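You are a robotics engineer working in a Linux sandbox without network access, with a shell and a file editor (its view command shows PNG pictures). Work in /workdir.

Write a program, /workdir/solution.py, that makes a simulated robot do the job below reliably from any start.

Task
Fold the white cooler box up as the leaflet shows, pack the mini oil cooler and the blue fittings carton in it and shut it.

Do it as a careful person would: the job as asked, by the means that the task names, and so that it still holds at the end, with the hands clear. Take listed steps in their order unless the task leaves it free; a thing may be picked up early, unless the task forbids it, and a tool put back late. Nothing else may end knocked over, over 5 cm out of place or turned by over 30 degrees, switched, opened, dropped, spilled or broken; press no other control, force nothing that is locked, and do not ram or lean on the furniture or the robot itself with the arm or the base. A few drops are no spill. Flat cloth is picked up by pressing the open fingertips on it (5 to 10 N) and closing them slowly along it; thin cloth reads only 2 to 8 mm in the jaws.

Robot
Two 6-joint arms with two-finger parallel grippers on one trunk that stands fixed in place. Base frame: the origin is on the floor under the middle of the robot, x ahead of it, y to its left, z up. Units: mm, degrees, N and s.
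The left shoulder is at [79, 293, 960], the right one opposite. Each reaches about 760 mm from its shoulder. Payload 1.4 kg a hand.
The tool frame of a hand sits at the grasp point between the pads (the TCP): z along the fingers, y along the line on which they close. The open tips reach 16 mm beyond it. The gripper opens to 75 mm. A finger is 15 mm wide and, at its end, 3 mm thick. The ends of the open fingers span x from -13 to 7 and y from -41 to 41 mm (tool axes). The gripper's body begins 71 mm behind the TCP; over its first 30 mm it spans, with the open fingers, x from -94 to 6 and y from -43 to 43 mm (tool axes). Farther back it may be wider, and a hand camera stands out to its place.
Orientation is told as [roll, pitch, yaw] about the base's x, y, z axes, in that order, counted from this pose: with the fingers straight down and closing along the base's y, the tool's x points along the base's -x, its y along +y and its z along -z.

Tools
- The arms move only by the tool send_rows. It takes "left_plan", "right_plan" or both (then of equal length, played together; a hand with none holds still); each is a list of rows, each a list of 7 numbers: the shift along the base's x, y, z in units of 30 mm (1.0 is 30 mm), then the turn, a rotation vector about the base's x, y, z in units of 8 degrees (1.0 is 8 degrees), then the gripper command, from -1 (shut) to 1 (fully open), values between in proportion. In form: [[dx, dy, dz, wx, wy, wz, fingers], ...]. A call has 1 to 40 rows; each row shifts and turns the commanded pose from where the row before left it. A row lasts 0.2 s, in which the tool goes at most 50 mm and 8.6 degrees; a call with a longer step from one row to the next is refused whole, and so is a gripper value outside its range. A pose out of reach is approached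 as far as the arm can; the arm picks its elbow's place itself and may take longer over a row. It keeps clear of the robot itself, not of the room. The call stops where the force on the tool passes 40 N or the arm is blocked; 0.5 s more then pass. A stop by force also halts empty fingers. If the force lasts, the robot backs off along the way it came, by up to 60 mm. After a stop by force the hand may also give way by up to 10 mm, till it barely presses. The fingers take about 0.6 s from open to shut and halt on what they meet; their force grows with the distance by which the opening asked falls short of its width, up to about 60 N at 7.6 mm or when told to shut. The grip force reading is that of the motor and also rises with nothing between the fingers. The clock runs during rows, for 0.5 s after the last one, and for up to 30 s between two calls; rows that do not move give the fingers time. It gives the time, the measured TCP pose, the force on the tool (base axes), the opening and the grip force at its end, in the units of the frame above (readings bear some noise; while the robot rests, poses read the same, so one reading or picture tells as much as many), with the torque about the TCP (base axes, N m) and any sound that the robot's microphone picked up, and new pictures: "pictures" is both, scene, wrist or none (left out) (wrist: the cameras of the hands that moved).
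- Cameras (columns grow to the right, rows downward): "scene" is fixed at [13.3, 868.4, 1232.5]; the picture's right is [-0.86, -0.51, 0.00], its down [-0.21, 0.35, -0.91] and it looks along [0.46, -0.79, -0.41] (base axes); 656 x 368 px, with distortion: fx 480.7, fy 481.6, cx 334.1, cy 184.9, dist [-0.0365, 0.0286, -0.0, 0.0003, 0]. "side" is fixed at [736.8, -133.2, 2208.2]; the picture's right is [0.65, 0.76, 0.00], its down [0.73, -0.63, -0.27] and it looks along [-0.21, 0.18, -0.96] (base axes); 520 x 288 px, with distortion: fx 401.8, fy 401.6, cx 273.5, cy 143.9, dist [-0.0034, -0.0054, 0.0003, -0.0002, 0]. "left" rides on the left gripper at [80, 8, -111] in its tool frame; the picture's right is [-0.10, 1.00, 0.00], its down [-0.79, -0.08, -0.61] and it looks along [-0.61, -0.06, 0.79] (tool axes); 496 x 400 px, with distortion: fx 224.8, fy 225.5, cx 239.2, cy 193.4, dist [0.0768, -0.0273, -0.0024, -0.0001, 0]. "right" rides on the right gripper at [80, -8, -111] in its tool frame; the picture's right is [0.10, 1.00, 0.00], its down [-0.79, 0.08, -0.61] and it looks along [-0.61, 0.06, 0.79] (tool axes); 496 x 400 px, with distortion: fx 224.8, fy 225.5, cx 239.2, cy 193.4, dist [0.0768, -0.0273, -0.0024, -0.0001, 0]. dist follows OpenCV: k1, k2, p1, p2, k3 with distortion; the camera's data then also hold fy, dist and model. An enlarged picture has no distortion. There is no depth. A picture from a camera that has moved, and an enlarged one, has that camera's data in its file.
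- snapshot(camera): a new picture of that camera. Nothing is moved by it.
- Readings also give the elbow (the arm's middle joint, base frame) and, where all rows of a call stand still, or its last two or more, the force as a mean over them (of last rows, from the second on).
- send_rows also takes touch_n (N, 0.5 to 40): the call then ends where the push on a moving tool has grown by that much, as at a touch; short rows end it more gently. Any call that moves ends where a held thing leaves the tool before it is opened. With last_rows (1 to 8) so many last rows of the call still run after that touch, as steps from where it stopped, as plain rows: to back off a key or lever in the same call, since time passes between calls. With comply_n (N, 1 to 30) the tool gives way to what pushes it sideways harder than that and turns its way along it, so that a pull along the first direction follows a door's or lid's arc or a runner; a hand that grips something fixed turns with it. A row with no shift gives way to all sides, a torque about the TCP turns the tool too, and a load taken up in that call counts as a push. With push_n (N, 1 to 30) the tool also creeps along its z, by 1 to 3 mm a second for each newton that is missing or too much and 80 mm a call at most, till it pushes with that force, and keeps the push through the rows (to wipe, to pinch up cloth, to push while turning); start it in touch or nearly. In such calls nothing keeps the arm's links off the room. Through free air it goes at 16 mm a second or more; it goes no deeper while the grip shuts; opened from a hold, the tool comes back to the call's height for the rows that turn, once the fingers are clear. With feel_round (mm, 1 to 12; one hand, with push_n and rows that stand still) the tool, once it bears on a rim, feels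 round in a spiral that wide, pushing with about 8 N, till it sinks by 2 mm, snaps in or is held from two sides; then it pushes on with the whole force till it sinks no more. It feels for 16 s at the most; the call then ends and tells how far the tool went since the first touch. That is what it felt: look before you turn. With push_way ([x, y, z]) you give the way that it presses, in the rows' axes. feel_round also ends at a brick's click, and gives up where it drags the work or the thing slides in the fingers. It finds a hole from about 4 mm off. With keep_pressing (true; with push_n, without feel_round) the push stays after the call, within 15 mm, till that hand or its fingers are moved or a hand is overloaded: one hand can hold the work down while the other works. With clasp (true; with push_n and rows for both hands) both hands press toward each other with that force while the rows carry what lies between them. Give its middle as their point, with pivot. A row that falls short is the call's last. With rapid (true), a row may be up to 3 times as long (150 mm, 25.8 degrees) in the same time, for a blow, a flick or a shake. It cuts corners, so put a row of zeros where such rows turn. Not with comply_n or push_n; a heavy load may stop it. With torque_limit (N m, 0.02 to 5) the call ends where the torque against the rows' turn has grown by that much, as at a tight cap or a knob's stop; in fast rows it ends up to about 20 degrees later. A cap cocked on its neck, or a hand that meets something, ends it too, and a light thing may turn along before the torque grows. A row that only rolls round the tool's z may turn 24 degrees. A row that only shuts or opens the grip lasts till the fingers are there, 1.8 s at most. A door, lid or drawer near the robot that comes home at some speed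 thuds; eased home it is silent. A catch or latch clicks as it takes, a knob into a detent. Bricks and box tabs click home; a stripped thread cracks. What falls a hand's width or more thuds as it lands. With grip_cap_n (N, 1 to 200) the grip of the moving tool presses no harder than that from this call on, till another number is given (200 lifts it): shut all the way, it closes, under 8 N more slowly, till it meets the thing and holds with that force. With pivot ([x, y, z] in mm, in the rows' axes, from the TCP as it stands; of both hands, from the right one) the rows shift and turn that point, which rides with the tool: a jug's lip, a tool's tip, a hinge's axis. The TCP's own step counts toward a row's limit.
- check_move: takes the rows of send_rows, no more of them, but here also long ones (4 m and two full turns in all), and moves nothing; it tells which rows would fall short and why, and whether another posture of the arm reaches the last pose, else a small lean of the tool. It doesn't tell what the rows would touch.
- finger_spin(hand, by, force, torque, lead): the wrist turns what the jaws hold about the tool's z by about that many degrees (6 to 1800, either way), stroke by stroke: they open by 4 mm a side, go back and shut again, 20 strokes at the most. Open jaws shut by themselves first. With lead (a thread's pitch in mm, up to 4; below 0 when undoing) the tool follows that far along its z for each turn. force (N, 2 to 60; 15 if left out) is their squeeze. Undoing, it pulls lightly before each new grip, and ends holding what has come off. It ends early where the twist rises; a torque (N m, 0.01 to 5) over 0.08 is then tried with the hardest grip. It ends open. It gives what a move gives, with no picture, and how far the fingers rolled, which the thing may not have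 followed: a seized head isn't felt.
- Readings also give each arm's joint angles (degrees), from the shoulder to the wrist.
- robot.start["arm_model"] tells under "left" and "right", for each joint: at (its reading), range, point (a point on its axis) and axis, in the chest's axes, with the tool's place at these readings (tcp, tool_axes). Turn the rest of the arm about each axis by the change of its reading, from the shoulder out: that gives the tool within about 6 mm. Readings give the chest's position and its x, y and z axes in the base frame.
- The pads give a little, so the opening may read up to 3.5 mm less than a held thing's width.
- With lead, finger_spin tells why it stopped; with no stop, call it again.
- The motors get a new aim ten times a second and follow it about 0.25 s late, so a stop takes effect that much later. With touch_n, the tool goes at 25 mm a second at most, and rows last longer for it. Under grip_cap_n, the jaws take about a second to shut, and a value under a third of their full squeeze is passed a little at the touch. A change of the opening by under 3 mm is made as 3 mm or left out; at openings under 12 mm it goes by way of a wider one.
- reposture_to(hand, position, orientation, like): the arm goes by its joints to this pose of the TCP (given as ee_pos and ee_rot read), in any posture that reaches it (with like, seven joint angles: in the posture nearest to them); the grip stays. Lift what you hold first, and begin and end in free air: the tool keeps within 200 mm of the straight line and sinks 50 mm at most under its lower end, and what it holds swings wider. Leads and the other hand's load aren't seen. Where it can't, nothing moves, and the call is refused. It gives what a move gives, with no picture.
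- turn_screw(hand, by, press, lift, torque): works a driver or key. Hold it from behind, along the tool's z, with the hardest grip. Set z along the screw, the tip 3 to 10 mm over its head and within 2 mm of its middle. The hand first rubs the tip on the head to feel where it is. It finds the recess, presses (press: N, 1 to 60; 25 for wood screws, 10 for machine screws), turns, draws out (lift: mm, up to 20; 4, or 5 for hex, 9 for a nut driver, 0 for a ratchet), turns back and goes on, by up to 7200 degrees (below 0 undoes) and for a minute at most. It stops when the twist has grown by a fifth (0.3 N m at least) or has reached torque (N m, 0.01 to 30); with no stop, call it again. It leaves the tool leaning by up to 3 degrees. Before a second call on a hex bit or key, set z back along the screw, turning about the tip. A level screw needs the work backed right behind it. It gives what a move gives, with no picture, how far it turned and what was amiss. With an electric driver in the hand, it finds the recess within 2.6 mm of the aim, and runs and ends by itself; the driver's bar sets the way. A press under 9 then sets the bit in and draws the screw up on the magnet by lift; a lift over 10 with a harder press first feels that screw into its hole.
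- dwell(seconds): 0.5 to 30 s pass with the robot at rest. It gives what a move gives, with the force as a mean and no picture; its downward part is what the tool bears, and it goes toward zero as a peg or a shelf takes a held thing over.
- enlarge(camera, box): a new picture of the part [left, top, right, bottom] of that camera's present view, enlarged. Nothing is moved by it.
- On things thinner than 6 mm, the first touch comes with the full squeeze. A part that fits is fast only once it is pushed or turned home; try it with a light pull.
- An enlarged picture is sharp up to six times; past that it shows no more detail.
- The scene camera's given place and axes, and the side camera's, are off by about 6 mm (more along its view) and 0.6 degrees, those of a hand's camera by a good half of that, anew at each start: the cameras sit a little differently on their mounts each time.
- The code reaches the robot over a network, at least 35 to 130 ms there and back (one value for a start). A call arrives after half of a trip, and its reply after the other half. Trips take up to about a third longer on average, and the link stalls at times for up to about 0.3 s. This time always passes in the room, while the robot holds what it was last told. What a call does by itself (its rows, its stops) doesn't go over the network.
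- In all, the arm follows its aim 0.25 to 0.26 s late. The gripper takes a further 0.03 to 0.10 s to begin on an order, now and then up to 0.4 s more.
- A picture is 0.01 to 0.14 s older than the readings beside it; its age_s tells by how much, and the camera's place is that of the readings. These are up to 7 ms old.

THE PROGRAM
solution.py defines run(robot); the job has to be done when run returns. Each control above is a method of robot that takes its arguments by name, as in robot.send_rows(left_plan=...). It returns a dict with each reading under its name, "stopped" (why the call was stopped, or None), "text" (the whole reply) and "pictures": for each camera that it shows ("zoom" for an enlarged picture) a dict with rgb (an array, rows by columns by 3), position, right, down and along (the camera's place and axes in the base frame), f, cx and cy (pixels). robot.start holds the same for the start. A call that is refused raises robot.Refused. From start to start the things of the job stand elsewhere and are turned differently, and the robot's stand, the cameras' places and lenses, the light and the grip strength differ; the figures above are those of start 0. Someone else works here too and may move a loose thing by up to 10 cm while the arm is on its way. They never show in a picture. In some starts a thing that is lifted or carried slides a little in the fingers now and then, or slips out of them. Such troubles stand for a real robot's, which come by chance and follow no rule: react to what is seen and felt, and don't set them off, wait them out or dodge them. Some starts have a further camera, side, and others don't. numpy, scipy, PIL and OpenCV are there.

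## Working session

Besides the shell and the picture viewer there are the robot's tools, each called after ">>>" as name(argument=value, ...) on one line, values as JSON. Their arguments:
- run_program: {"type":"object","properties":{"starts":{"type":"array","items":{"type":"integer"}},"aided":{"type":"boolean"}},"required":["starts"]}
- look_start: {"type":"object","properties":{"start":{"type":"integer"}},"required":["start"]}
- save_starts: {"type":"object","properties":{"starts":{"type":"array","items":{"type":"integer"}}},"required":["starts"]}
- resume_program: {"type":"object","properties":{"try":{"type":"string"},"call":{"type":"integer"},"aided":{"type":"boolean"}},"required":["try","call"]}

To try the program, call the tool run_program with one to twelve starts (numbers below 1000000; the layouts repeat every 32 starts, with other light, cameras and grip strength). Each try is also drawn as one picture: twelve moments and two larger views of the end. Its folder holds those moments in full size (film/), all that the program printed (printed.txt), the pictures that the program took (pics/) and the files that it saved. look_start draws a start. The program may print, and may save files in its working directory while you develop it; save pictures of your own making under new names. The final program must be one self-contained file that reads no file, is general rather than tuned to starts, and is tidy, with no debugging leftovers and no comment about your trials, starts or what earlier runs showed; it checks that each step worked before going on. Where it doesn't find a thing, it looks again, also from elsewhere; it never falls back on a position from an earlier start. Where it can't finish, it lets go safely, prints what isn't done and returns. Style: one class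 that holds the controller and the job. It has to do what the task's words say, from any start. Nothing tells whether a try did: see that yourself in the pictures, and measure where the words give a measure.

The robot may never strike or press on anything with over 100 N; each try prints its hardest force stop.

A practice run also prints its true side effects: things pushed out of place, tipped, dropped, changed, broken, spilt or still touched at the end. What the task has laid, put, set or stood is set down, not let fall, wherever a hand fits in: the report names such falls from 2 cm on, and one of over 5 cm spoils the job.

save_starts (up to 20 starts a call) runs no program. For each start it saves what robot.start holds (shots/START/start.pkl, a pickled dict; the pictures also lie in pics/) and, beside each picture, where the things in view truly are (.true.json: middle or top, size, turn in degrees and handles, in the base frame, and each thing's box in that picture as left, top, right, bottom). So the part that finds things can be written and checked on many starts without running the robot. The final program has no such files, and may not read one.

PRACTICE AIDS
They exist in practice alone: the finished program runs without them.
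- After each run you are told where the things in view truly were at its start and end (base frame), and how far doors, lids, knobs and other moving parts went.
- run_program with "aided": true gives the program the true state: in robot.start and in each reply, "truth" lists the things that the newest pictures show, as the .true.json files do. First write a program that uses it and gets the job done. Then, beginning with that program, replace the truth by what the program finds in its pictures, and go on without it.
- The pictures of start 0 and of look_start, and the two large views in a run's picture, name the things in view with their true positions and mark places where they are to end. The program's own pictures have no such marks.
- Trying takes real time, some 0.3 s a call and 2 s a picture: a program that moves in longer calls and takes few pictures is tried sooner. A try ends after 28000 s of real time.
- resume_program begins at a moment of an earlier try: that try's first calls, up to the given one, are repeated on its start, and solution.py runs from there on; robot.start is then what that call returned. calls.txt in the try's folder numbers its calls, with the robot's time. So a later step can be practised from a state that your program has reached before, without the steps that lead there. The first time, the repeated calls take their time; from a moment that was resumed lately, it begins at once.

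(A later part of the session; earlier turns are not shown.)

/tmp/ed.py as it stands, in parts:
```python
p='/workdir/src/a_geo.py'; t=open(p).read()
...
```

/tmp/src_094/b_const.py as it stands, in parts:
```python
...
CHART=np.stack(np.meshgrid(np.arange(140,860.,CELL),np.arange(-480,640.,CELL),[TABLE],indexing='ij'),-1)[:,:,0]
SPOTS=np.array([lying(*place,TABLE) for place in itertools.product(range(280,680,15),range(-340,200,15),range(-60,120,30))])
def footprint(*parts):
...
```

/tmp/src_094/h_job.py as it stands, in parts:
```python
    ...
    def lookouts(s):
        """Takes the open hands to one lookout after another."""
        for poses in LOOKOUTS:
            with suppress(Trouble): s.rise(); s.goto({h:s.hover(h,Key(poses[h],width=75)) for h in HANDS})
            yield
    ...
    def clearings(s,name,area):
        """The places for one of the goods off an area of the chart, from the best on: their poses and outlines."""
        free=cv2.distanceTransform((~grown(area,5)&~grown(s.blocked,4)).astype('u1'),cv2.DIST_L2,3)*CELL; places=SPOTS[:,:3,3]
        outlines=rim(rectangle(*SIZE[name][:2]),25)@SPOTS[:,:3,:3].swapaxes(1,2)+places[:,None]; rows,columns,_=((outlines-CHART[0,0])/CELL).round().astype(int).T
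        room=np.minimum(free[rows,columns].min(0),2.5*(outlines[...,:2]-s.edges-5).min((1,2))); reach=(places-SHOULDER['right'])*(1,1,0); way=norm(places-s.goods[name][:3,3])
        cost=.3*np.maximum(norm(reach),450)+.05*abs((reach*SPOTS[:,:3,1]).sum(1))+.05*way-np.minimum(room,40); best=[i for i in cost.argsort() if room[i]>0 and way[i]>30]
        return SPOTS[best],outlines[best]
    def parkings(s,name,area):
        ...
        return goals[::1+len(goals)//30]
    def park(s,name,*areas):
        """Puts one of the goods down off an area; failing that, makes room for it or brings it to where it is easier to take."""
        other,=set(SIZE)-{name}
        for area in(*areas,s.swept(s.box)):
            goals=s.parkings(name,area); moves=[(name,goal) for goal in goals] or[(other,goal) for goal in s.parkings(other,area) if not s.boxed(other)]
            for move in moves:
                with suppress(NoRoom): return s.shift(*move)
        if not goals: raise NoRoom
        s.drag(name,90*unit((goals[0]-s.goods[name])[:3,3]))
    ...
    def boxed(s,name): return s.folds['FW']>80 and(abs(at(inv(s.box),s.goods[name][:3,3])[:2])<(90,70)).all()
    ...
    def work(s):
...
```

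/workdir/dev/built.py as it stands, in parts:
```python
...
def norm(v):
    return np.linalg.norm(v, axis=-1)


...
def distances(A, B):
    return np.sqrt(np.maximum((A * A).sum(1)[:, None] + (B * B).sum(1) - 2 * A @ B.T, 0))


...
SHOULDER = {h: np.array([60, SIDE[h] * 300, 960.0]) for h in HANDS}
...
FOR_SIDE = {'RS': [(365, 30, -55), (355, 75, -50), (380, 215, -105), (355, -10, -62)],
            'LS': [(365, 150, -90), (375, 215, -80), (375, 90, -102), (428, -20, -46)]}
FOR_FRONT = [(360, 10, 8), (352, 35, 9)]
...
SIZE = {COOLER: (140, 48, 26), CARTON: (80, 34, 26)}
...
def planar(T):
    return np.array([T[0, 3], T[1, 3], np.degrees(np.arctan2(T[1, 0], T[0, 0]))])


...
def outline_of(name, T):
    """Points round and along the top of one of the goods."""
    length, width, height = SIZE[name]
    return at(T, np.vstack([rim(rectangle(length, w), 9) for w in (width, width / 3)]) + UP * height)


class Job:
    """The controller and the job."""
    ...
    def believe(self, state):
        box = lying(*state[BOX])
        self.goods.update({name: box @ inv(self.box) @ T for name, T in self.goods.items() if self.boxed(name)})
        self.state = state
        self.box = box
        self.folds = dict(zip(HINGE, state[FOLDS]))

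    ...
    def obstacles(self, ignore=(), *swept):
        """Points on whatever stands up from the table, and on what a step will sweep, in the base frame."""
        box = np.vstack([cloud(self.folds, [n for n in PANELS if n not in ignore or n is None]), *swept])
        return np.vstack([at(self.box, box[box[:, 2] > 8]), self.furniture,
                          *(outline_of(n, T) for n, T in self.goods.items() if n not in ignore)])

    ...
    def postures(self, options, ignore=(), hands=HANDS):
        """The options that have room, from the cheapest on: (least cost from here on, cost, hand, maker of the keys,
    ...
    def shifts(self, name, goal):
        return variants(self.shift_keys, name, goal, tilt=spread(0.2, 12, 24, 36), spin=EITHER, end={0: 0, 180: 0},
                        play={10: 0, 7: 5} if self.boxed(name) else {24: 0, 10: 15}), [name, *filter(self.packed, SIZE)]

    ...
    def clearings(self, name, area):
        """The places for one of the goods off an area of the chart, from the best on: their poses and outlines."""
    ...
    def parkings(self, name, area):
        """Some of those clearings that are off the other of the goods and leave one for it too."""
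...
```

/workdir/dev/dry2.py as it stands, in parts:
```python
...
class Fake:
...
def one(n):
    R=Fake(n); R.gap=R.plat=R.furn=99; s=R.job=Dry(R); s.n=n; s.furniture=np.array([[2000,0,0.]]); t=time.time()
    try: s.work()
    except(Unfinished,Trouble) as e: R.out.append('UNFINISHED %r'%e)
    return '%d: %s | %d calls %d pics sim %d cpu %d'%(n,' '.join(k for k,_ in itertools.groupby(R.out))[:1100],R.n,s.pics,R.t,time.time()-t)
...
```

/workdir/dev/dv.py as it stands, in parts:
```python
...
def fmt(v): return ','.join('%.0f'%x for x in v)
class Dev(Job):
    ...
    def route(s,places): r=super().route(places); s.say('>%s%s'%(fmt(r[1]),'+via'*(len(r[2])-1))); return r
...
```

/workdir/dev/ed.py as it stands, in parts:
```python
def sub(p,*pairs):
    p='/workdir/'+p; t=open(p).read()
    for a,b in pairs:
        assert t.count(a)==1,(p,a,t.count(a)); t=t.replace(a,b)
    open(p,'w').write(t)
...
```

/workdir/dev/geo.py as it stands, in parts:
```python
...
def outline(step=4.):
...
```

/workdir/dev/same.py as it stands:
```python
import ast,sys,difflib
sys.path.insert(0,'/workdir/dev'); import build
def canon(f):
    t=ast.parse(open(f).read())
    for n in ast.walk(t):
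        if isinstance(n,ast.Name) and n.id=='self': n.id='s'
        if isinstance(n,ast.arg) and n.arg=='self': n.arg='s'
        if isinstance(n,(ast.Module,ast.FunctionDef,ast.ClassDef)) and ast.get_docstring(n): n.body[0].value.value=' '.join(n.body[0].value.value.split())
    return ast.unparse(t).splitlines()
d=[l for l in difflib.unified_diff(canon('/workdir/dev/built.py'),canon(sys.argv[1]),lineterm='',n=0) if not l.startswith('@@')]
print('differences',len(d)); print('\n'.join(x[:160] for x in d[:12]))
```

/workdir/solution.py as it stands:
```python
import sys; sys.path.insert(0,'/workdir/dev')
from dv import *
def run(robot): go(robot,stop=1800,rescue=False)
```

View /tmp/a31.png

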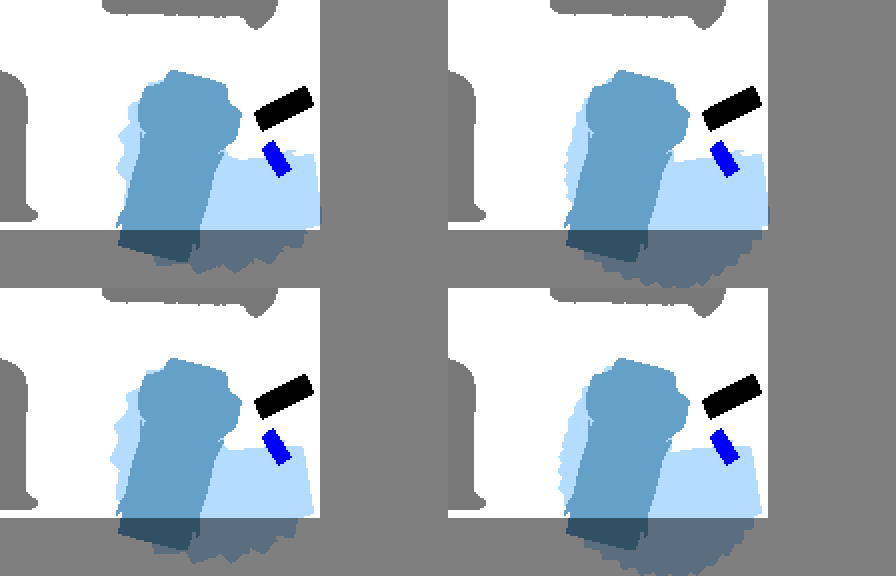

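```bash
cd /workdir; cat src/f_plan.py | cut -c1-230; cat > /tmp/b31.py <<'E'
import sys; sys.path.insert(0,'/workdir/dev')
from dv import *
run,n=sys.argv[1],int(sys.argv[2])
s=Dev(None,(run,n))
_,place,stops,area=Job.route(s,FOR_FRONT)
for name in SIZE:
    print(name,[fmt(planar(g)) for g in s.parkings(name,area)])
    print(' clear',[fmt(planar(g)) for g in s.clearings(name,area)[0][:200:8]])
E
python3 /tmp/b31.py 095_start31 121
```

```text
    # ---- Choosing postures

    def obstacles(s,ignore=(),*swept):
        """Points on whatever stands up from the table, and on what a step will sweep, in the base frame."""
        box=np.vstack([cloud(s.folds,[n for n in PANELS if n not in ignore or n is None]),*swept])
        return np.vstack([at(s.box,box[box[:,2]>8]),s.furniture,*(outline_of(n,T) for n,T in s.goods.items() if n not in ignore)])
    def room(s,hand,keys,obstacles,margin=4):
        """For each key the spheres that the arm takes up, and what the posture costs; None if there is no room for it."""
        joints,taken=[],[]
        for key in keys:
            q=s.joints_for(hand,key.T)
            if q is None or slack(q)<4 or q[2]<30: return None
            joints.append(q)
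        for key,q in zip(keys,joints):
            outline=skin(round(key.width)); loaded=q+strain(hand,q,key.contact,key.force)
            if slack(loaded)<1.5 or(at(key.T,outline)[:,2]+.12*(outline[:,2]-16)).min()<TABLE-3.5: return None
            if key.firm and apart(fk(hand,loaded),fk(hand,q))[0]>TRAVEL+4: return None
            if key.force[2]<-8 and(at(key.T,key.contact)[:2]<s.edges+12).any(): return None
            taken.append(np.vstack([spheres(hand,q,key.width),spheres(hand,loaded,key.width)]))
            if off_platform(taken[-1])<3 or len(obstacles) and clearance(key.T,key.width,obstacles)<margin: return None
        return np.array(taken),max(0,20-min(map(slack,joints)))*.5+max(0,22-off_platform(np.vstack(taken)))*.5
    def postures(s,options,ignore=(),hands=HANDS):
        """The options that have room, from the cheapest on: (least cost from here on, cost, hand, maker of the keys, spheres)."""
        obstacles=s.obstacles(ignore); rated=[(cost+8*s.tried[label(hand,make)],hand,make) for cost,make in options for hand in hands]
        for cost,hand,make in sorted(rated,key=itemgetter(0)):
            keys=make(); barred=s.barred.get((hand,str(make.keywords))); found=(barred is None or apart(barred,keys[0].T)[0]>12) and s.room(hand,keys,obstacles)
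            if found: yield cost,cost+found[1],hand,make,found[0]
    def choose(s,options,ignore=(),pins=None,hands=HANDS):
        """The best posture, as (hand, maker of its keys, key with which the other hand pins the box or None)."""
        best=(np.inf,); pins=pins and lru_cache(pins)
        for least,cost,hand,make,taken in s.postures(options,ignore,hands):
            for more,pin,beside in pins(OTHER[hand]) if pins else[(0,None,None)]:
                if cost+more>=best[0]: break
                distance=gap(np.vstack(taken),beside[0]) if pin else 50; crossed=SIDE[hand]*(beside[0,0,1]-taken[0,0,1]) if pin else 0
                total=cost+more+max(0,50-distance)*.5+max(0,crossed)*.1
                if distance>0 and total<best[0]: best=(total,hand,make,pin)
            if least>best[0]-2: break
        if len(best)==1: raise NoRoom
        return best[1:]
    def pins_on(s,spots,press,swept,hand):
        """The ways for a hand to press on one of these spots of the box, from the best on: (cost, key, spheres)."""
        obstacles=s.obstacles(SIZE,*swept); found=[]
        for(i,spot),lean,swing,roll in itertools.product(enumerate(spots),(8,20,32,44,54),(0,-30,30,-60,60),(0,-45,45,-90,90)):
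            point=s.on_box(*np.r_[spot,1.5][:3]); key=pressing(point,leaning(hand,point,lean,roll,swing)); force=bearable(hand,key,press); key.force=-force*UP
            room=force and s.room(hand,[key],obstacles,10)
            if room: found.append((i*1.5+lean*.1+abs(swing)*.05+abs(roll)*.02+(press-force)*1.2,key,room[0]))
        return sorted(found,key=itemgetter(0))
    def approach(s,hand,make,pin,goods):
        """Pins the box if need be and brings a hand to its first key, looking on the way. Gives its keys."""
        def vetted(keys):
            if not s.allows(hand,keys): raise Short('the robot has no room for this posture')
            return keys
        other,was,first=OTHER[hand],s.box,make()[0]
        s.rise(); s.goto({hand:s.hover(hand,first),other:s.hover(other,pin or Key(PARK[other],width=s.key[other].width))})
        s.check(*[other]*bool(pin),hand,goods=goods); keys=make()
        if np.greater(apart(keys[0].T,first.T),(14,7)).any(): raise Trouble('things have moved')
        vetted(keys)
        if pin:
            pin=pin.but(T=s.box@inv(was)@pin.T); above,*down=touch_down(pin)
            s.move(other,above); s.settle(other); s.move(other,*down); s.pins[other]=pin
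        s.move(hand,keys[0]); s.settle(hand); s.look(hand,search=(0,0)); keys=vetted(make()); s.move(hand,keys[0]); s.settle(hand)
        return keys
    def begin(s,options,ignore=(),pins=None,goods=()):
        """Takes up the best posture that the robot allows. Gives the hand and its keys."""
        for _ in range(8):
            hand,make,pin=s.choose(options,ignore,pins); s.tried[label(hand,make)]+=1
            try: return hand,s.approach(hand,make,pin,goods)
            except Short: s.barred[hand,str(make.keywords)]=make()[0].T
        raise NoRoom
mini oil cooler ['610,-115,0', '595,-115,0', '655,-70,30', '655,-100,0', '655,-85,0', '670,-70,30', '655,-25,30', '670,-85,0', '580,-130,0', '640,-85,-30', '640,-10,30', '655,-85,-30', '640,-40,0', '670,-70,-30', '670,-85,-30', '640,-70,-30', '670,-10,30', '640,-130,0', '640,-70,-60', '655,-70,-60', '640,-40,60', '670,-70,-60', '625,-55,-30', '655,20,30', '655,-55,-60', '670,-40,-30', '655,-40,90', '670,5,60', '670,-40,-60']
 clear ['610,-115,0', '595,-115,0', '640,-40,30', '640,-70,0', '640,-55,0', '565,-130,0', '625,-70,60', '640,-85,-30', '625,-55,60', '640,-40,0', '655,-70,90', '655,5,30', '565,-40,-30', '655,-70,-60', '670,-25,0', '670,-55,90', '640,-55,-60', '655,-10,60']
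blue fittings carton ['670,-25,30', '670,5,30', '670,-10,0', '670,-40,-30', '670,-70,-60', '670,-55,-60', '670,20,30', '670,-25,-30', '670,-10,60', '655,5,0', '655,-25,-60', '655,-10,-30', '670,-10,-30', '655,5,60', '655,20,0', '640,-10,-60', '670,20,60', '655,5,-30', '670,5,90']
 clear ['580,-100,30', '595,-70,30', '610,-100,30', '595,-85,0', '550,-115,0', '565,-130,0', '610,-85,0', '565,-55,30', '625,-100,0', '640,-85,30', '565,-40,30', '580,-85,-30', '640,-40,30', '580,-70,90', '535,-85,90', '580,-70,-30', '550,-55,60', '565,-85,-60', '610,-130,0', '535,-70,60', '670,-70,30', '550,-40,0', '640,-40,0', '535,-55,60', '670,-25,30']
```

```bash
cd /workdir; cat > dev/dry3.py <<'E'
"""dry run from a snapshot: dry3.py RUN n"""
import sys; sys.path.insert(0,'/workdir/dev')
from dry2 import *
def fmt(v): return ','.join('%.0f'%x for x in v)
class D3(Dry):
    def survey(s):
        for _ in s.lookouts(): pass
        s.pics=0; d=s.snapd; s.believe(d['state']); s.goods=dict(d['goods']); s.edges=d['edges']; s.blocked=d['blocked']; s.furniture=d['furniture']
        if s.mod: s.mod(s)
    def shift(s,name,goal): super().shift(name,goal); s.robot.out.append('to(%s)'%fmt(planar(goal)))
    def bring(s,places):
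        if any(places is p for p in FOR_SIDE.values()) and s.folds[[k for k in FOR_SIDE if FOR_SIDE[k] is places][0]]>78: return
        super().bring(places)
def go3(run,n,mod=None):
    R=Fake(0); R.gap=R.plat=R.furn=99; s=R.job=D3(R); s.n=0; s.mod=mod; s.snapd=pickle.load(open('/workdir/runs/%s/snaps.pkl'%run,'rb')); s.snapd=s.snapd[n if n else min(s.snapd)]; s.furniture=np.array([[2000,0,0.]]); t=time.time()
    try: s.work()
    except(Unfinished,Trouble) as e: R.out.append('UNFINISHED %r'%e)
    return '%s: %s | %d calls sim %d cpu %d'%(run,' '.join(k for k,_ in itertools.groupby(R.out))[:1300],R.n,R.t,time.time()-t)
def one3(a): r,n=(a.split(':')+['0'])[:2]; return go3(r,int(n))
if __name__=='__main__':
    with Pool(2) as p:
        for o in p.imap(one3,sys.argv[1:]): print(o,flush=True)
E
python3 - <<'E'
import sys; sys.path.insert(0,'dev')
from ed import *
sub('src/h_job.py',("""            goals=s.parkings(name,area); moves=[(name,goal) for goal in goals] or[(other,goal) for goal in s.parkings(other,area) if not s.boxed(other)]
""","""            goals=s.parkings(name,area); moves=[(name,goal) for goal in goals]+[(other,goal) for goal in s.parkings(other,area) if s.hinders(other,name,area)]
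"""),("""    def park(s,name,*areas):""","""    def hinders(s,other,name,area):
        \"\"\"Whether the other of the goods lies on the best clearing for this one.\"\"\"
        return not s.boxed(other) and any(distances(outline[:,:2],outline_of(other,s.goods[other])[:,:2]).min()<=30 for outline in s.clearings(name,area)[1][:1])
    def park(s,name,*areas):"""))
E
grep -n "def distances" src/*.py; python3 dev/build.py; time python3 dev/dry3.py 095_start31:121 095_start31 | cut -c1-1500
```

```text
src/a_geo.py:46:def distances(A,B): return np.sqrt(np.maximum((A*A).sum(1)[:,None]+(B*B).sum(1)-2*A@B.T,0))
095_start31: >(380, 215, -105) >(365, 150, -90) >(352, 35, 9) shiftbl:R2 to(445,-85,30) shiftbl:R0 to(415,-100,30) shiftbl:R0 to(445,-85,30) shiftbl:R2 to(415,-100,30) shiftbl:L4 to(445,-85,30) shiftbl:L4 to(415,-100,30) shiftbl:R4 to(445,-85,30) shiftbl:R4 to(415,-100,30) UNFINISHED Unfinished('move the blue fittings carton aside') | 92 calls sim 153 cpu 105
095_start31: >(380, 215, -105) >(375, 215, -80) slide nipLS:L0 turnLS:L0 >(380, 215, -105) carry:L0 nipRS:L0 turnRS:L2 >(352, 35, 9) shiftbl:R2 to(445,-85,30) shiftbl:R0 to(415,-100,30) shiftbl:R0 to(445,-85,30) shiftbl:R2 to(415,-100,30) shiftbl:L4 to(445,-85,30) shiftbl:L4 to(415,-100,30) shiftbl:R4 to(445,-85,30) shiftbl:R4 to(415,-100,30) UNFINISHED Unfinished('move the blue fittings carton aside') | 142 calls sim 310 cpu 109
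real	1m50.620s
user	3m30.069s
sys	0m2.326s
```

```bash
cd /workdir; cat > /tmp/c31.py <<'E'
import sys; sys.path.insert(0,'/workdir/dev')
from dv import *
run,n=sys.argv[1],int(sys.argv[2])
s=Dev(None,(run,n))
_,place,stops,area=Job.route(s,FOR_FRONT)
C,K=list(SIZE)
print(C,s.hinders(C,K,area))
ob=s.obstacles([C])
for name in SIZE:
  opts,ign=s.shifts(name,s.goods[name])
  print(name,'in place',[(h,m.keywords) for _,_,h,m,_ in itertools.islice(s.postures(opts,ign),3)])
  for g in s.parkings(name,area)[:8]:
    opts,ign=s.shifts(name,g)
    print(' ',fmt(planar(g)),[(h,m.keywords) for _,_,h,m,_ in itertools.islice(s.postures(opts,ign),1)])
E
python3 /tmp/c31.py 095_start31 121 | cut -c1-250; grep -n "def joints_for" -A8 src/*.py | cut -c1-220
```

```text
mini oil cooler True
mini oil cooler in place []
  610,-115,0 []
  595,-115,0 []
  655,-70,30 []
  655,-100,0 []
  655,-85,0 []
  670,-70,30 []
  655,-25,30 []
  670,-85,0 []
blue fittings carton in place [('left', {'tilt': 0, 'spin': 1, 'end': 0, 'play': 24}), ('right', {'tilt': 0, 'spin': -1, 'end': 0, 'play': 24}), ('left', {'tilt': 12, 'spin': 1, 'end': 0, 'play': 24})]
  670,-25,30 []
  670,5,30 []
  670,-10,0 []
  670,-40,-30 []
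  670,-70,-60 []
  670,-55,-60 []
  670,20,30 []
  670,-25,-30 []
src/d_see.py:19:    def joints_for(s,hand,T):
src/d_see.py-20-        """What the joints have to read for the tool to truly be at T."""
src/d_see.py-21-        error=s.state[CAMERA[hand]]; q=ik(hand,inv(shoulder_tilt(hand,error))@T)
src/d_see.py-22-        return None if q is None else q-error[:6]-error[6:12]*weight_torques(hand,q-error[:6])
src/d_see.py-23-    def mount(s,hand,state): return s.mounts[hand]@twist(state[CAMERA[hand]][18:])
src/d_see.py-24-    def eye(s,view,state):
src/d_see.py-25-        error=state[CAMERA[view.name]]
src/d_see.py-26-        fixed=reckon(view.name,view.q,error)@s.mount(view.name,state) if view.name in HANDS else camera_pose(view.camera)@twist(error)
src/d_see.py-27-        return fixed@twist(state[SHAKE])
```

```bash
cd /workdir; cp /tmp/src_094/h_job.py src/h_job.py; python3 - <<'E'
import sys; sys.path.insert(0,'dev')
from ed import *
sub('src/b_const.py',("range(-340,200,15)","range(-340,500,15)"))
sub('src/h_job.py',("""reach=(places-SHOULDER['right'])*(1,1,0); way=norm(places-s.goods[name][:3,3])
        cost=.3*np.maximum(norm(reach),450)+.05*abs((reach*SPOTS[:,:3,1]).sum(1))+.05*way-np.minimum(room,40); best""",
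"""way=norm(places-s.goods[name][:3,3])
        leftward=places[:,1]>200; reach=(places-np.where(leftward[:,None],SHOULDER['left'],SHOULDER['right']))*(1,1,0)
        cost=.3*np.maximum(norm(reach),450)+.05*abs((reach*SPOTS[:,:3,1]).sum(1))+.05*way-np.minimum(room,40)+70*leftward; best"""))
E
python3 dev/build.py; time python3 dev/dry3.py 095_start31:121 095_start31 | cut -c1-1500
```

```text
095_start31: >(380, 215, -105) >(365, 150, -90) >(352, 35, 9) shiftbl:L2 to(355,470,30) carry:R3 earRF:R0 earLF:R4 earLB:R0 earRB:L0 nipWT:R2 hoistWT:R4 roll:R1 seat:L0 NOROOM-shift['mini oil cooler'] dragmi:R1 shiftmi:R0 to(348,62,9) shiftbl:L0 to(336,6,9) >(528, 70, 54) carry:L1 nipRW:L0 turnRW:L6 nipLW:L0 turnLW:L3 nipTK:L3 turnTK:L6 >(410, 50, 10) carry:R0 liftTK:L0 push:L0 tuck:R1 stop:L0 | 246 calls sim 570 cpu 61
095_start31: >(380, 215, -105) >(375, 215, -80) slide nipLS:L0 turnLS:L0 >(380, 215, -105) carry:L0 nipRS:L0 turnRS:L2 >(352, 35, 9) shiftbl:L2 to(355,455,30) carry:R2 earRF:R0 earLF:R6 earLB:R0 earRB:L0 nipWT:R2 hoistWT:R4 roll:R1 seat:L0 NOROOM-shift['mini oil cooler'] dragmi:R1 shiftmi:R0 to(348,62,9) shiftbl:L0 to(336,6,9) >(528, 70, 54) carry:L1 nipRW:L0 turnRW:L6 nipLW:L0 turnLW:L3 nipTK:L3 turnTK:L6 >(410, 50, 10) carry:R0 liftTK:L0 push:L0 tuck:R1 stop:L0 | 296 calls sim 729 cpu 65
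real	1m7.222s
user	2m6.185s
sys	0m0.244s
```

```bash
cd /workdir; cp solution.py dev/stub.py; cp -r src /tmp/src_096; python3 dev/fmt.py /workdir/solution.py && python3 dev/same.py /workdir/solution.py; wc solution.py; head -40 solution.py; grep -nE "open\(|pickle|print\(|truth|TODO|start [0-9]" solution.py; grep -nE "^class |^def run" solution.py; python3 -m pyflakes solution.py 2>&1 | head
```

```text
2307 lines, widest 120
differences 0

  2307  13662 107794 solution.py
"""Folds the flat blank into a box as its leaflet shows, packs the cooler and the carton, and shuts the lid.

Lengths are in mm, angles in degrees and forces in N. A pose is a 4 x 4 matrix. The box's own frame lies in the middle
of its base, with x towards its right side and y towards its lid.
"""

import itertools
import re
from collections import ChainMap, Counter
from contextlib import suppress
from functools import lru_cache, partial
from operator import itemgetter
from types import SimpleNamespace

import cv2
import numpy as np
from scipy.spatial.transform import Rotation


# ---- Geometry

UP = np.array([0, 0, 1.0])
ZERO = np.zeros(3)


def unit(v):
    v = np.asarray(v, float)
    return v / np.sqrt(v @ v)


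def norm(v):
    return np.linalg.norm(v, axis=-1)


def cross(a, b):
    return np.array([a[1] * b[2] - a[2] * b[1], a[2] * b[0] - a[0] * b[2], a[0] * b[1] - a[1] * b[0]])


def cos_sin(angle):
    return np.cos(np.radians(angle)), np.sin(np.radians(angle))
722:def footprint(*parts):
730:def box_footprint(box, folds):
731:    return footprint(*(at(box, cloud(folds, [n])) for n in PANELS))
1113:            box_footprint(self.box, self.folds) | footprint(*(outline_of(*thing) for thing in self.goods.items())), 3
2118:        return footprint(*(at(T, part) for T in poses for part in parts))
2121:        return not self.boxed(name) and (grown(footprint(outline_of(name, self.goods[name])), 4) & area).any()
2303:        print('Not done: could not', what)
2307:        print('Not done: the box is not shut, as a call was refused:', why)
309:class Key:
369:class Trouble(Exception):
373:class Slipped(Trouble):
377:class Short(Trouble):
381:class NoRoom(Trouble):
385:class Unfinished(Exception):
740:class Job:
2297:def run(robot):
python3.13: No module named pyflakes
```

>>> run_program(starts=[63,77,78,68])

```text
start 63: the program ran to its end; ended at 999 s after 640 calls; force stops 0; side effects: none; picture: runs/096_start63/film.png
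truly, at the start (base frame, mm): white cooler box middle [474.0, 201.0, 741.0], turned -42.0 degrees; mini oil cooler middle [601.0, -76.0, 753.0], turned -63.0 degrees; white cooler box inside top [475.0, 202.0, 743.0], turned -42.0 degrees; blue fittings carton middle [476.0, -53.0, 753.0], turned -150.0 degrees; white cooler box left back ear middle [451.0, 347.0, 741.0], turned to 0.0 degrees (shut 90.0, open 0.0); white cooler box left side middle [389.0, 277.0, 741.0], turned to 0.0 degrees (shut 90.0, open 0.0); white cooler box left lid wing middle [520.0, 409.0, 741.0], turned to 0.0 degrees (shut 90.0, open 0.0); white cooler box left front ear middle [325.0, 204.0, 741.0], turned to -0.0 degrees (shut 90.0, open 0.0); folded blue t-shirt middle [532.0, 716.0, 769.0], turned -89.0 degrees; white cooler box back wall middle [537.0, 271.0, 741.0], turned to -0.0 degrees (shut 90.0, open 0.0); folded blue t-shirt middle [540.0, 707.0, 749.0], turned -91.0 degrees
truly, at the end (base frame, mm): white cooler box middle [421.0, 55.0, 741.0], turned 11.0 degrees; mini oil cooler middle [412.0, 85.0, 756.0], turned -169.0 degrees; white cooler box inside top [420.0, 57.0, 743.0], turned 11.0 degrees; blue fittings carton middle [404.0, 31.0, 756.0], turned 10.0 degrees; white cooler box left back ear middle [343.0, 110.0, 764.0], turned to 89.4 degrees (shut 90.0, open 0.0); white cooler box back wall middle [407.0, 126.0, 764.0], turned to 87.4 degrees (shut 90.0, open 0.0); white cooler box lid middle [419.0, 62.0, 783.0], turned to 95.5 degrees (shut 90.0, open 0.0); white cooler box left lid wing middle [335.0, 44.0, 766.0], turned to 91.2 degrees (shut 90.0, open 0.0); white cooler box left side middle [331.0, 38.0, 764.0], turned to 89.7 degrees (shut 90.0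, open 0.0); white cooler box right back ear middle [473.0, 135.0, 764.0], turned to 89.4 degrees (shut 90.0, open 0.0); white cooler box left front ear middle [372.0, -24.0, 764.0], turned to 89.6 degrees (shut 90.0, open 0.0); white cooler box wall top middle [434.0, -12.0, 786.0], turned to 93.4 degrees (shut 90.0, open 0.0); white cooler box right lid wing middle [506.0, 77.0, 766.0], turned to 87.6 degrees (shut 90.0, open 0.0); white cooler box front wall middle [434.0, -16.0, 764.0], turned to 89.4 degrees (shut 90.0, open 0.0); white cooler box lid flap middle [432.0, -4.0, 762.0], turned to 84.1 degrees (shut 90.0, open 0.0); white cooler box inner wall middle [433.0, -9.0, 764.0], turned to 85.7 degrees (shut 90.0, open 0.0)
truly, parts that move: white cooler box left back ear turns from 90 (shut) to 0 (open) degrees: 0 at the start, -38.3 to 151.4 on the way, 89.4 at the end; white cooler box left side turns from 90 (shut) to 0 (open) degrees: 0 at the start, 0 to 150.6 on the way, 89.7 at the end; white cooler box left lid wing turns from 90 (shut) to 0 (open) degrees: 0 at the start, -0.1 to 158.8 on the way, 91.2 at the end; white cooler box left front ear turns from 90 (shut) to 0 (open) degrees: -0 at the start, -37.7 to 151.7 on the way, 89.6 at the end; white cooler box back wall turns from 90 (shut) to 0 (open) degrees: -0 at the start, -2.6 to 90.6 on the way, 87.4 at the end; white cooler box wall top turns from 90 (shut) to 0 (open) degrees: -0 at the start, -0 to 98.3 on the way, 93.4 at the end; white cooler box inner wall turns from 90 (shut) to 0 (open) degrees: 0 at the start, -0.6 to 109.5 on the way, 85.7 at the end; white cooler box front wall turns from 90 (shut) to 0 (open) degrees: -0 at the start, -0.3 to 90.6 on the way, 89.4 at the end

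start 77: the program ran to its end; ended at 834 s after 530 calls; force stops 0; side effects: none; picture: runs/096_start77/film.png
truly, at the start (base frame, mm): white cooler box middle [382.0, 23.0, 741.0], turned -27.0 degrees; mini oil cooler middle [566.0, -169.0, 753.0], turned 166.0 degrees; white cooler box inside top [383.0, 24.0, 743.0], turned -27.0 degrees; blue fittings carton middle [400.0, -263.0, 753.0], turned 25.0 degrees; white cooler box left side middle [280.0, 75.0, 741.0], turned to 0.0 degrees (shut 90.0, open 0.0); white cooler box left front ear middle [236.0, -11.0, 741.0], turned to -0.0 degrees (shut 90.0, open 0.0); white cooler box left back ear middle [323.0, 158.0, 741.0], turned to 0.0 degrees (shut 90.0, open 0.0); white cooler box front wall middle [339.0, -61.0, 741.0], turned to -0.0 degrees (shut 90.0, open 0.0); white cooler box wall top middle [327.0, -84.0, 741.0], turned to -0.0 degrees (shut 90.0, open 0.0); white cooler box inner wall middle [315.0, -107.0, 741.0], turned to 0.0 degrees (shut 90.0, open 0.0); white cooler box back wall middle [425.0, 107.0, 741.0], turned to -0.0 degrees (shut 90.0, open 0.0); white cooler box left lid wing middle [375.0, 236.0, 741.0], turned to 0.0 degrees (shut 90.0, open 0.0); white cooler box right side middle [483.0, -30.0, 741.0], turned to 0.0 degrees (shut 90.0, open 0.0); white cooler box right front ear middle [439.0, -115.0, 741.0], turned to -0.0 degrees (shut 90.0, open 0.0); white cooler box lid middle [466.0, 186.0, 741.0], turned to 0.0 degrees (shut 90.0, open 0.0); white cooler box right back ear middle [526.0, 54.0, 741.0], turned to 0.0 degrees (shut 90.0, open 0.0)
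truly, at the end (base frame, mm): white cooler box middle [406.0, 10.0, 741.0], turned 8.0 degrees; mini oil cooler middle [402.0, 39.0, 756.0], turned -173.0 degrees; white cooler box inside top [406.0, 12.0, 743.0], turned 8.0 degrees; blue fittings carton middle [392.0, -16.0, 756.0], turned 8.0 degrees; white cooler box left back ear middle [331.0, 68.0, 764.0], turned to 89.4 degrees (shut 90.0, open 0.0); white cooler box left front ear middle [354.0, -67.0, 764.0], turned to 89.6 degrees (shut 90.0, open 0.0); white cooler box back wall middle [396.0, 82.0, 764.0], turned to 87.4 degrees (shut 90.0, open 0.0); white cooler box wall top middle [417.0, -58.0, 787.0], turned to 89.4 degrees (shut 90.0, open 0.0); white cooler box lid middle [405.0, 17.0, 783.0], turned to 95.4 degrees (shut 90.0, open 0.0); white cooler box front wall middle [417.0, -61.0, 764.0], turned to 89.3 degrees (shut 90.0, open 0.0); white cooler box inner wall middle [416.0, -54.0, 764.0], turned to 89.7 degrees (shut 90.0, open 0.0); white cooler box left lid wing middle [321.0, 2.0, 766.0], turned to 94.0 degrees (shut 90.0, open 0.0); white cooler box lid flap middle [415.0, -49.0, 762.0], turned to 84.1 degrees (shut 90.0, open 0.0); white cooler box left side middle [316.0, -3.0, 764.0], turned to 89.7 degrees (shut 90.0, open 0.0); white cooler box right back ear middle [462.0, 87.0, 764.0], turned to 89.4 degrees (shut 90.0, open 0.0); white cooler box right front ear middle [479.0, -48.0, 764.0], turned to 89.6 degrees (shut 90.0, open 0.0)
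truly, parts that move: white cooler box left side turns from 90 (shut) to 0 (open) degrees: 0 at the start, 0 to 147.6 on the way, 89.7 at the end; white cooler box left front ear turns from 90 (shut) to 0 (open) degrees: -0 at the start, -27.4 to 151.3 on the way, 89.6 at the end; white cooler box left back ear turns from 90 (shut) to 0 (open) degrees: 0 at the start, -27.8 to 151.7 on the way, 89.4 at the end; white cooler box front wall turns from 90 (shut) to 0 (open) degrees: -0 at the start, -0.3 to 90.6 on the way, 89.3 at the end; white cooler box wall top turns from 90 (shut) to 0 (open) degrees: -0 at the start, -0 to 97.9 on the way, 89.4 at the end; white cooler box inner wall turns from 90 (shut) to 0 (open) degrees: 0 at the start, 0 to 108.7 on the way, 89.7 at the end; white cooler box back wall turns from 90 (shut) to 0 (open) degrees: -0 at the start, -0.5 to 90.6 on the way, 87.4 at the end; white cooler box left lid wing turns from 90 (shut) to 0 (open) degrees: 0 at the start, 0 to 161.3 on the way, 94 at the end

start 78: the program ran to its end; ended at 949 s after 616 calls; force stops 0; side effects: none; picture: runs/096_start78/film.png
truly, at the start (base frame, mm): white cooler box middle [422.0, 74.0, 741.0], turned -113.0 degrees; mini oil cooler middle [533.0, -186.0, 753.0], turned -86.0 degrees; white cooler box inside top [423.0, 73.0, 743.0], turned -113.0 degrees; blue fittings carton middle [416.0, -210.0, 753.0], turned -94.0 degrees; white cooler box front wall middle [335.0, 111.0, 741.0], turned to -0.0 degrees (shut 90.0, open 0.0); white cooler box wall top middle [311.0, 121.0, 741.0], turned to -0.0 degrees (shut 90.0, open 0.0); white cooler box inner wall middle [288.0, 131.0, 741.0], turned to 0.0 degrees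 (shut 90.0, open 0.0); white cooler box right front ear middle [288.0, 7.0, 741.0], turned to -0.0 degrees (shut 90.0, open 0.0); white cooler box right side middle [377.0, -31.0, 741.0], turned to 0.0 degrees (shut 90.0, open 0.0); white cooler box left front ear middle [377.0, 217.0, 741.0], turned to -0.0 degrees (shut 90.0, open 0.0); white cooler box left side middle [466.0, 179.0, 741.0], turned to 0.0 degrees (shut 90.0, open 0.0); white cooler box right back ear middle [463.0, -68.0, 741.0], turned to 0.0 degrees (shut 90.0, open 0.0); white cooler box back wall middle [508.0, 37.0, 741.0], turned to -0.0 degrees (shut 90.0, open 0.0); white cooler box right lid wing middle [552.0, -95.0, 741.0], turned to 0.0 degrees (shut 90.0, open 0.0); white cooler box left back ear middle [552.0, 142.0, 741.0], turned to 0.0 degrees (shut 90.0, open 0.0); white cooler box lid middle [590.0, 2.0, 741.0], turned to -0.0 degrees (shut 90.0, open 0.0)
truly, at the end (base frame, mm): white cooler box middle [404.0, 50.0, 741.0], turned 10.0 degrees; mini oil cooler middle [400.0, 76.0, 756.0], turned -172.0 degrees; white cooler box inside top [404.0, 51.0, 743.0], turned 10.0 degrees; blue fittings carton middle [393.0, 21.0, 756.0], turned -170.0 degrees; white cooler box left back ear middle [327.0, 106.0, 764.0], turned to 89.4 degrees (shut 90.0, open 0.0); white cooler box back wall middle [392.0, 121.0, 764.0], turned to 87.4 degrees (shut 90.0, open 0.0); white cooler box lid middle [403.0, 57.0, 783.0], turned to 95.4 degrees (shut 90.0, open 0.0); white cooler box left lid wing middle [319.0, 40.0, 766.0], turned to 94.1 degrees (shut 90.0, open 0.0); white cooler box left side middle [314.0, 34.0, 764.0], turned to 89.7 degrees (shut 90.0, open 0.0); white cooler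 box right back ear middle [458.0, 128.0, 764.0], turned to 89.4 degrees (shut 90.0, open 0.0); white cooler box left front ear middle [353.0, -28.0, 764.0], turned to 89.6 degrees (shut 90.0, open 0.0); white cooler box wall top middle [416.0, -18.0, 786.0], turned to 91.8 degrees (shut 90.0, open 0.0); white cooler box front wall middle [416.0, -21.0, 764.0], turned to 89.4 degrees (shut 90.0, open 0.0); white cooler box inner wall middle [415.0, -14.0, 764.0], turned to 87.3 degrees (shut 90.0, open 0.0); white cooler box lid flap middle [414.0, -10.0, 762.0], turned to 84.1 degrees (shut 90.0, open 0.0); white cooler box right lid wing middle [490.0, 70.0, 766.0], turned to 87.8 degrees (shut 90.0, open 0.0)
truly, parts that move: white cooler box front wall turns from 90 (shut) to 0 (open) degrees: -0 at the start, -0.3 to 91.1 on the way, 89.4 at the end; white cooler box wall top turns from 90 (shut) to 0 (open) degrees: -0 at the start, -0 to 98.1 on the way, 91.8 at the end; white cooler box inner wall turns from 90 (shut) to 0 (open) degrees: 0 at the start, 0 to 109.3 on the way, 87.3 at the end; white cooler box right front ear turns from 90 (shut) to 0 (open) degrees: -0 at the start, -27 to 151.2 on the way, 89.6 at the end; white cooler box right side turns from 90 (shut) to 0 (open) degrees: 0 at the start, 0 to 147.4 on the way, 89.7 at the end; white cooler box left front ear turns from 90 (shut) to 0 (open) degrees: -0 at the start, -76.9 to 96.2 on the way, 89.6 at the end; white cooler box left side turns from 90 (shut) to 0 (open) degrees: 0 at the start, 0 to 162 on the way, 89.7 at the end; white cooler box right back ear turns from 90 (shut) to 0 (open) degrees: 0 at the start, -27.5 to 149.1 on the way, 89.4 at the end

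start 68: the program ran to its end; ended at 853 s after 555 calls; force stops 0; side effects: none; picture: runs/096_start68/film.png
truly, at the start (base frame, mm): white cooler box middle [341.0, 77.0, 741.0], turned -64.0 degrees; mini oil cooler middle [477.0, -191.0, 753.0], turned 104.0 degrees; white cooler box inside top [342.0, 78.0, 743.0], turned -64.0 degrees; blue fittings carton middle [317.0, -184.0, 753.0], turned 137.0 degrees; white cooler box front wall middle [256.0, 35.0, 741.0], turned to -0.0 degrees (shut 90.0, open 0.0); white cooler box left side middle [291.0, 179.0, 741.0], turned to 0.0 degrees (shut 90.0, open 0.0); white cooler box back wall middle [425.0, 118.0, 741.0], turned to -0.0 degrees (shut 90.0, open 0.0); white cooler box wall top middle [233.0, 24.0, 741.0], turned to -0.0 degrees (shut 90.0, open 0.0); white cooler box left front ear middle [204.0, 137.0, 741.0], turned to -0.0 degrees (shut 90.0, open 0.0); white cooler box right side middle [391.0, -26.0, 741.0], turned to 0.0 degrees (shut 90.0, open 0.0); white cooler box inner wall middle [210.0, 13.0, 741.0], turned to -0.0 degrees (shut 90.0, open 0.0); white cooler box left back ear middle [375.0, 220.0, 741.0], turned to 0.0 degrees (shut 90.0, open 0.0); white cooler box right front ear middle [304.0, -68.0, 741.0], turned to -0.0 degrees (shut 90.0, open 0.0); white cooler box right back ear middle [475.0, 16.0, 741.0], turned to 0.0 degrees (shut 90.0, open 0.0); white cooler box lid middle [505.0, 157.0, 741.0], turned to -0.0 degrees (shut 90.0, open 0.0); white cooler box left lid wing middle [462.0, 252.0, 741.0], turned to 0.0 degrees (shut 90.0, open 0.0)
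truly, at the end (base frame, mm): white cooler box middle [407.0, 50.0, 741.0], turned 10.0 degrees; mini oil cooler middle [404.0, 76.0, 756.0], turned 11.0 degrees; white cooler box inside top [407.0, 52.0, 743.0], turned 10.0 degrees; blue fittings carton middle [396.0, 22.0, 756.0], turned -170.0 degrees; white cooler box back wall middle [395.0, 122.0, 764.0], turned to 87.4 degrees (shut 90.0, open 0.0); white cooler box lid middle [406.0, 57.0, 783.0], turned to 95.4 degrees (shut 90.0, open 0.0); white cooler box left lid wing middle [322.0, 40.0, 766.0], turned to 94.0 degrees (shut 90.0, open 0.0); white cooler box left side middle [317.0, 34.0, 764.0], turned to 89.7 degrees (shut 90.0, open 0.0); white cooler box right back ear middle [460.0, 129.0, 764.0], turned to 89.4 degrees (shut 90.0, open 0.0); white cooler box left front ear middle [357.0, -28.0, 764.0], turned to 89.6 degrees (shut 90.0, open 0.0); white cooler box wall top middle [419.0, -17.0, 787.0], turned to 89.1 degrees (shut 90.0, open 0.0); white cooler box front wall middle [420.0, -20.0, 764.0], turned to 89.3 degrees (shut 90.0, open 0.0); white cooler box inner wall middle [419.0, -13.0, 764.0], turned to 90.0 degrees (shut 90.0, open 0.0); white cooler box right lid wing middle [491.0, 70.0, 766.0], turned to 92.5 degrees (shut 90.0, open 0.0); white cooler box lid flap middle [418.0, -9.0, 762.0], turned to 84.2 degrees (shut 90.0, open 0.0); white cooler box right side middle [498.0, 66.0, 764.0], turned to 89.7 degrees (shut 90.0, open 0.0)
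truly, parts that move: white cooler box front wall turns from 90 (shut) to 0 (open) degrees: -0 at the start, -0.2 to 90.6 on the way, 89.3 at the end; white cooler box left side turns from 90 (shut) to 0 (open) degrees: 0 at the start, 0 to 146.9 on the way, 89.7 at the end; white cooler box back wall turns from 90 (shut) to 0 (open) degrees: -0 at the start, -1.1 to 90.6 on the way, 87.4 at the end; white cooler box wall top turns from 90 (shut) to 0 (open) degrees: -0 at the start, -0 to 97.7 on the way, 89.1 at the end; white cooler box left front ear turns from 90 (shut) to 0 (open) degrees: -0 at the start, -25.2 to 151.5 on the way, 89.6 at the end; white cooler box right side turns from 90 (shut) to 0 (open) degrees: 0 at the start, -0.1 to 142.9 on the way, 89.7 at the end; white cooler box inner wall turns from 90 (shut) to 0 (open) degrees: -0 at the start, -0 to 104.4 on the way, 90 at the end; white cooler box left back ear turns from 90 (shut) to 0 (open) degrees: 0 at the start, -25.7 to 151.4 on the way, 89.4 at the end
```

View /workdir/runs/096_start63/film.png

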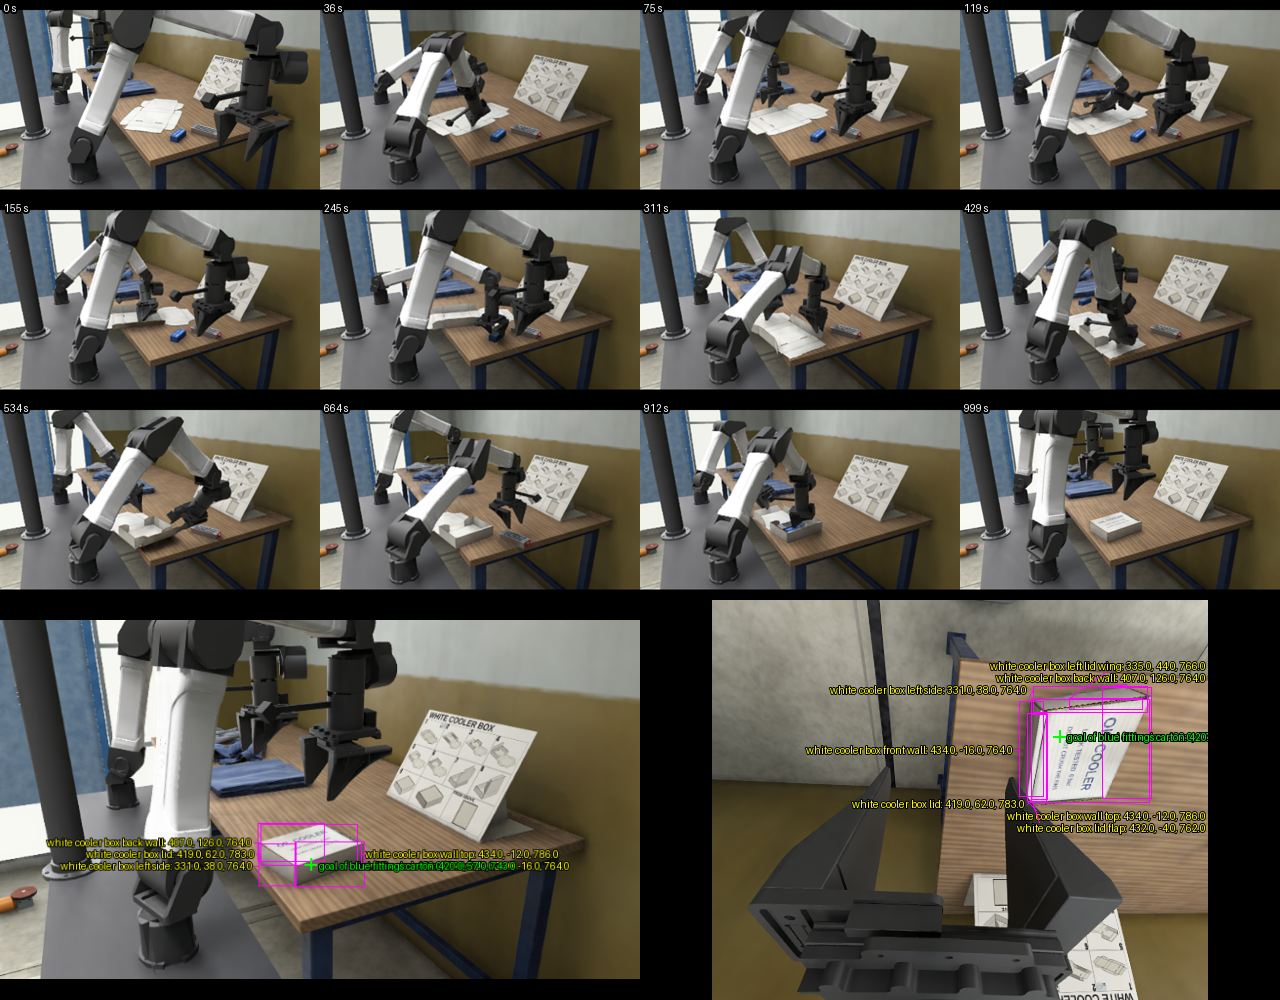

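```bash
cd /workdir; for r in 63 77 78 68; do echo "== $r: $(wc -c < runs/096_start$r/printed.txt) bytes printed"; grep -iE "thud|crack|click" runs/096_start$r/calls.txt | wc -l; done; head -5 runs/096_start63/calls.txt | cut -c1-200; ls runs/096_start63/film
```

```text
== 63: 0 bytes printed
0
== 77: 0 bytes printed
0
== 78: 0 bytes printed
0
== 68: 0 bytes printed
0
1 2.4 s send_rows
2 2.5 s enlarge
3 2.6 s enlarge
4 2.8 s enlarge
5 2.9 s enlarge
00_0s.png
01_36s.png
02_75s.png
03_119s.png
04_155s.png
05_245s.png
06_311s.png
07_429s.png
08_534s.png
09_664s.png
10_912s.png
11_999s.png
```

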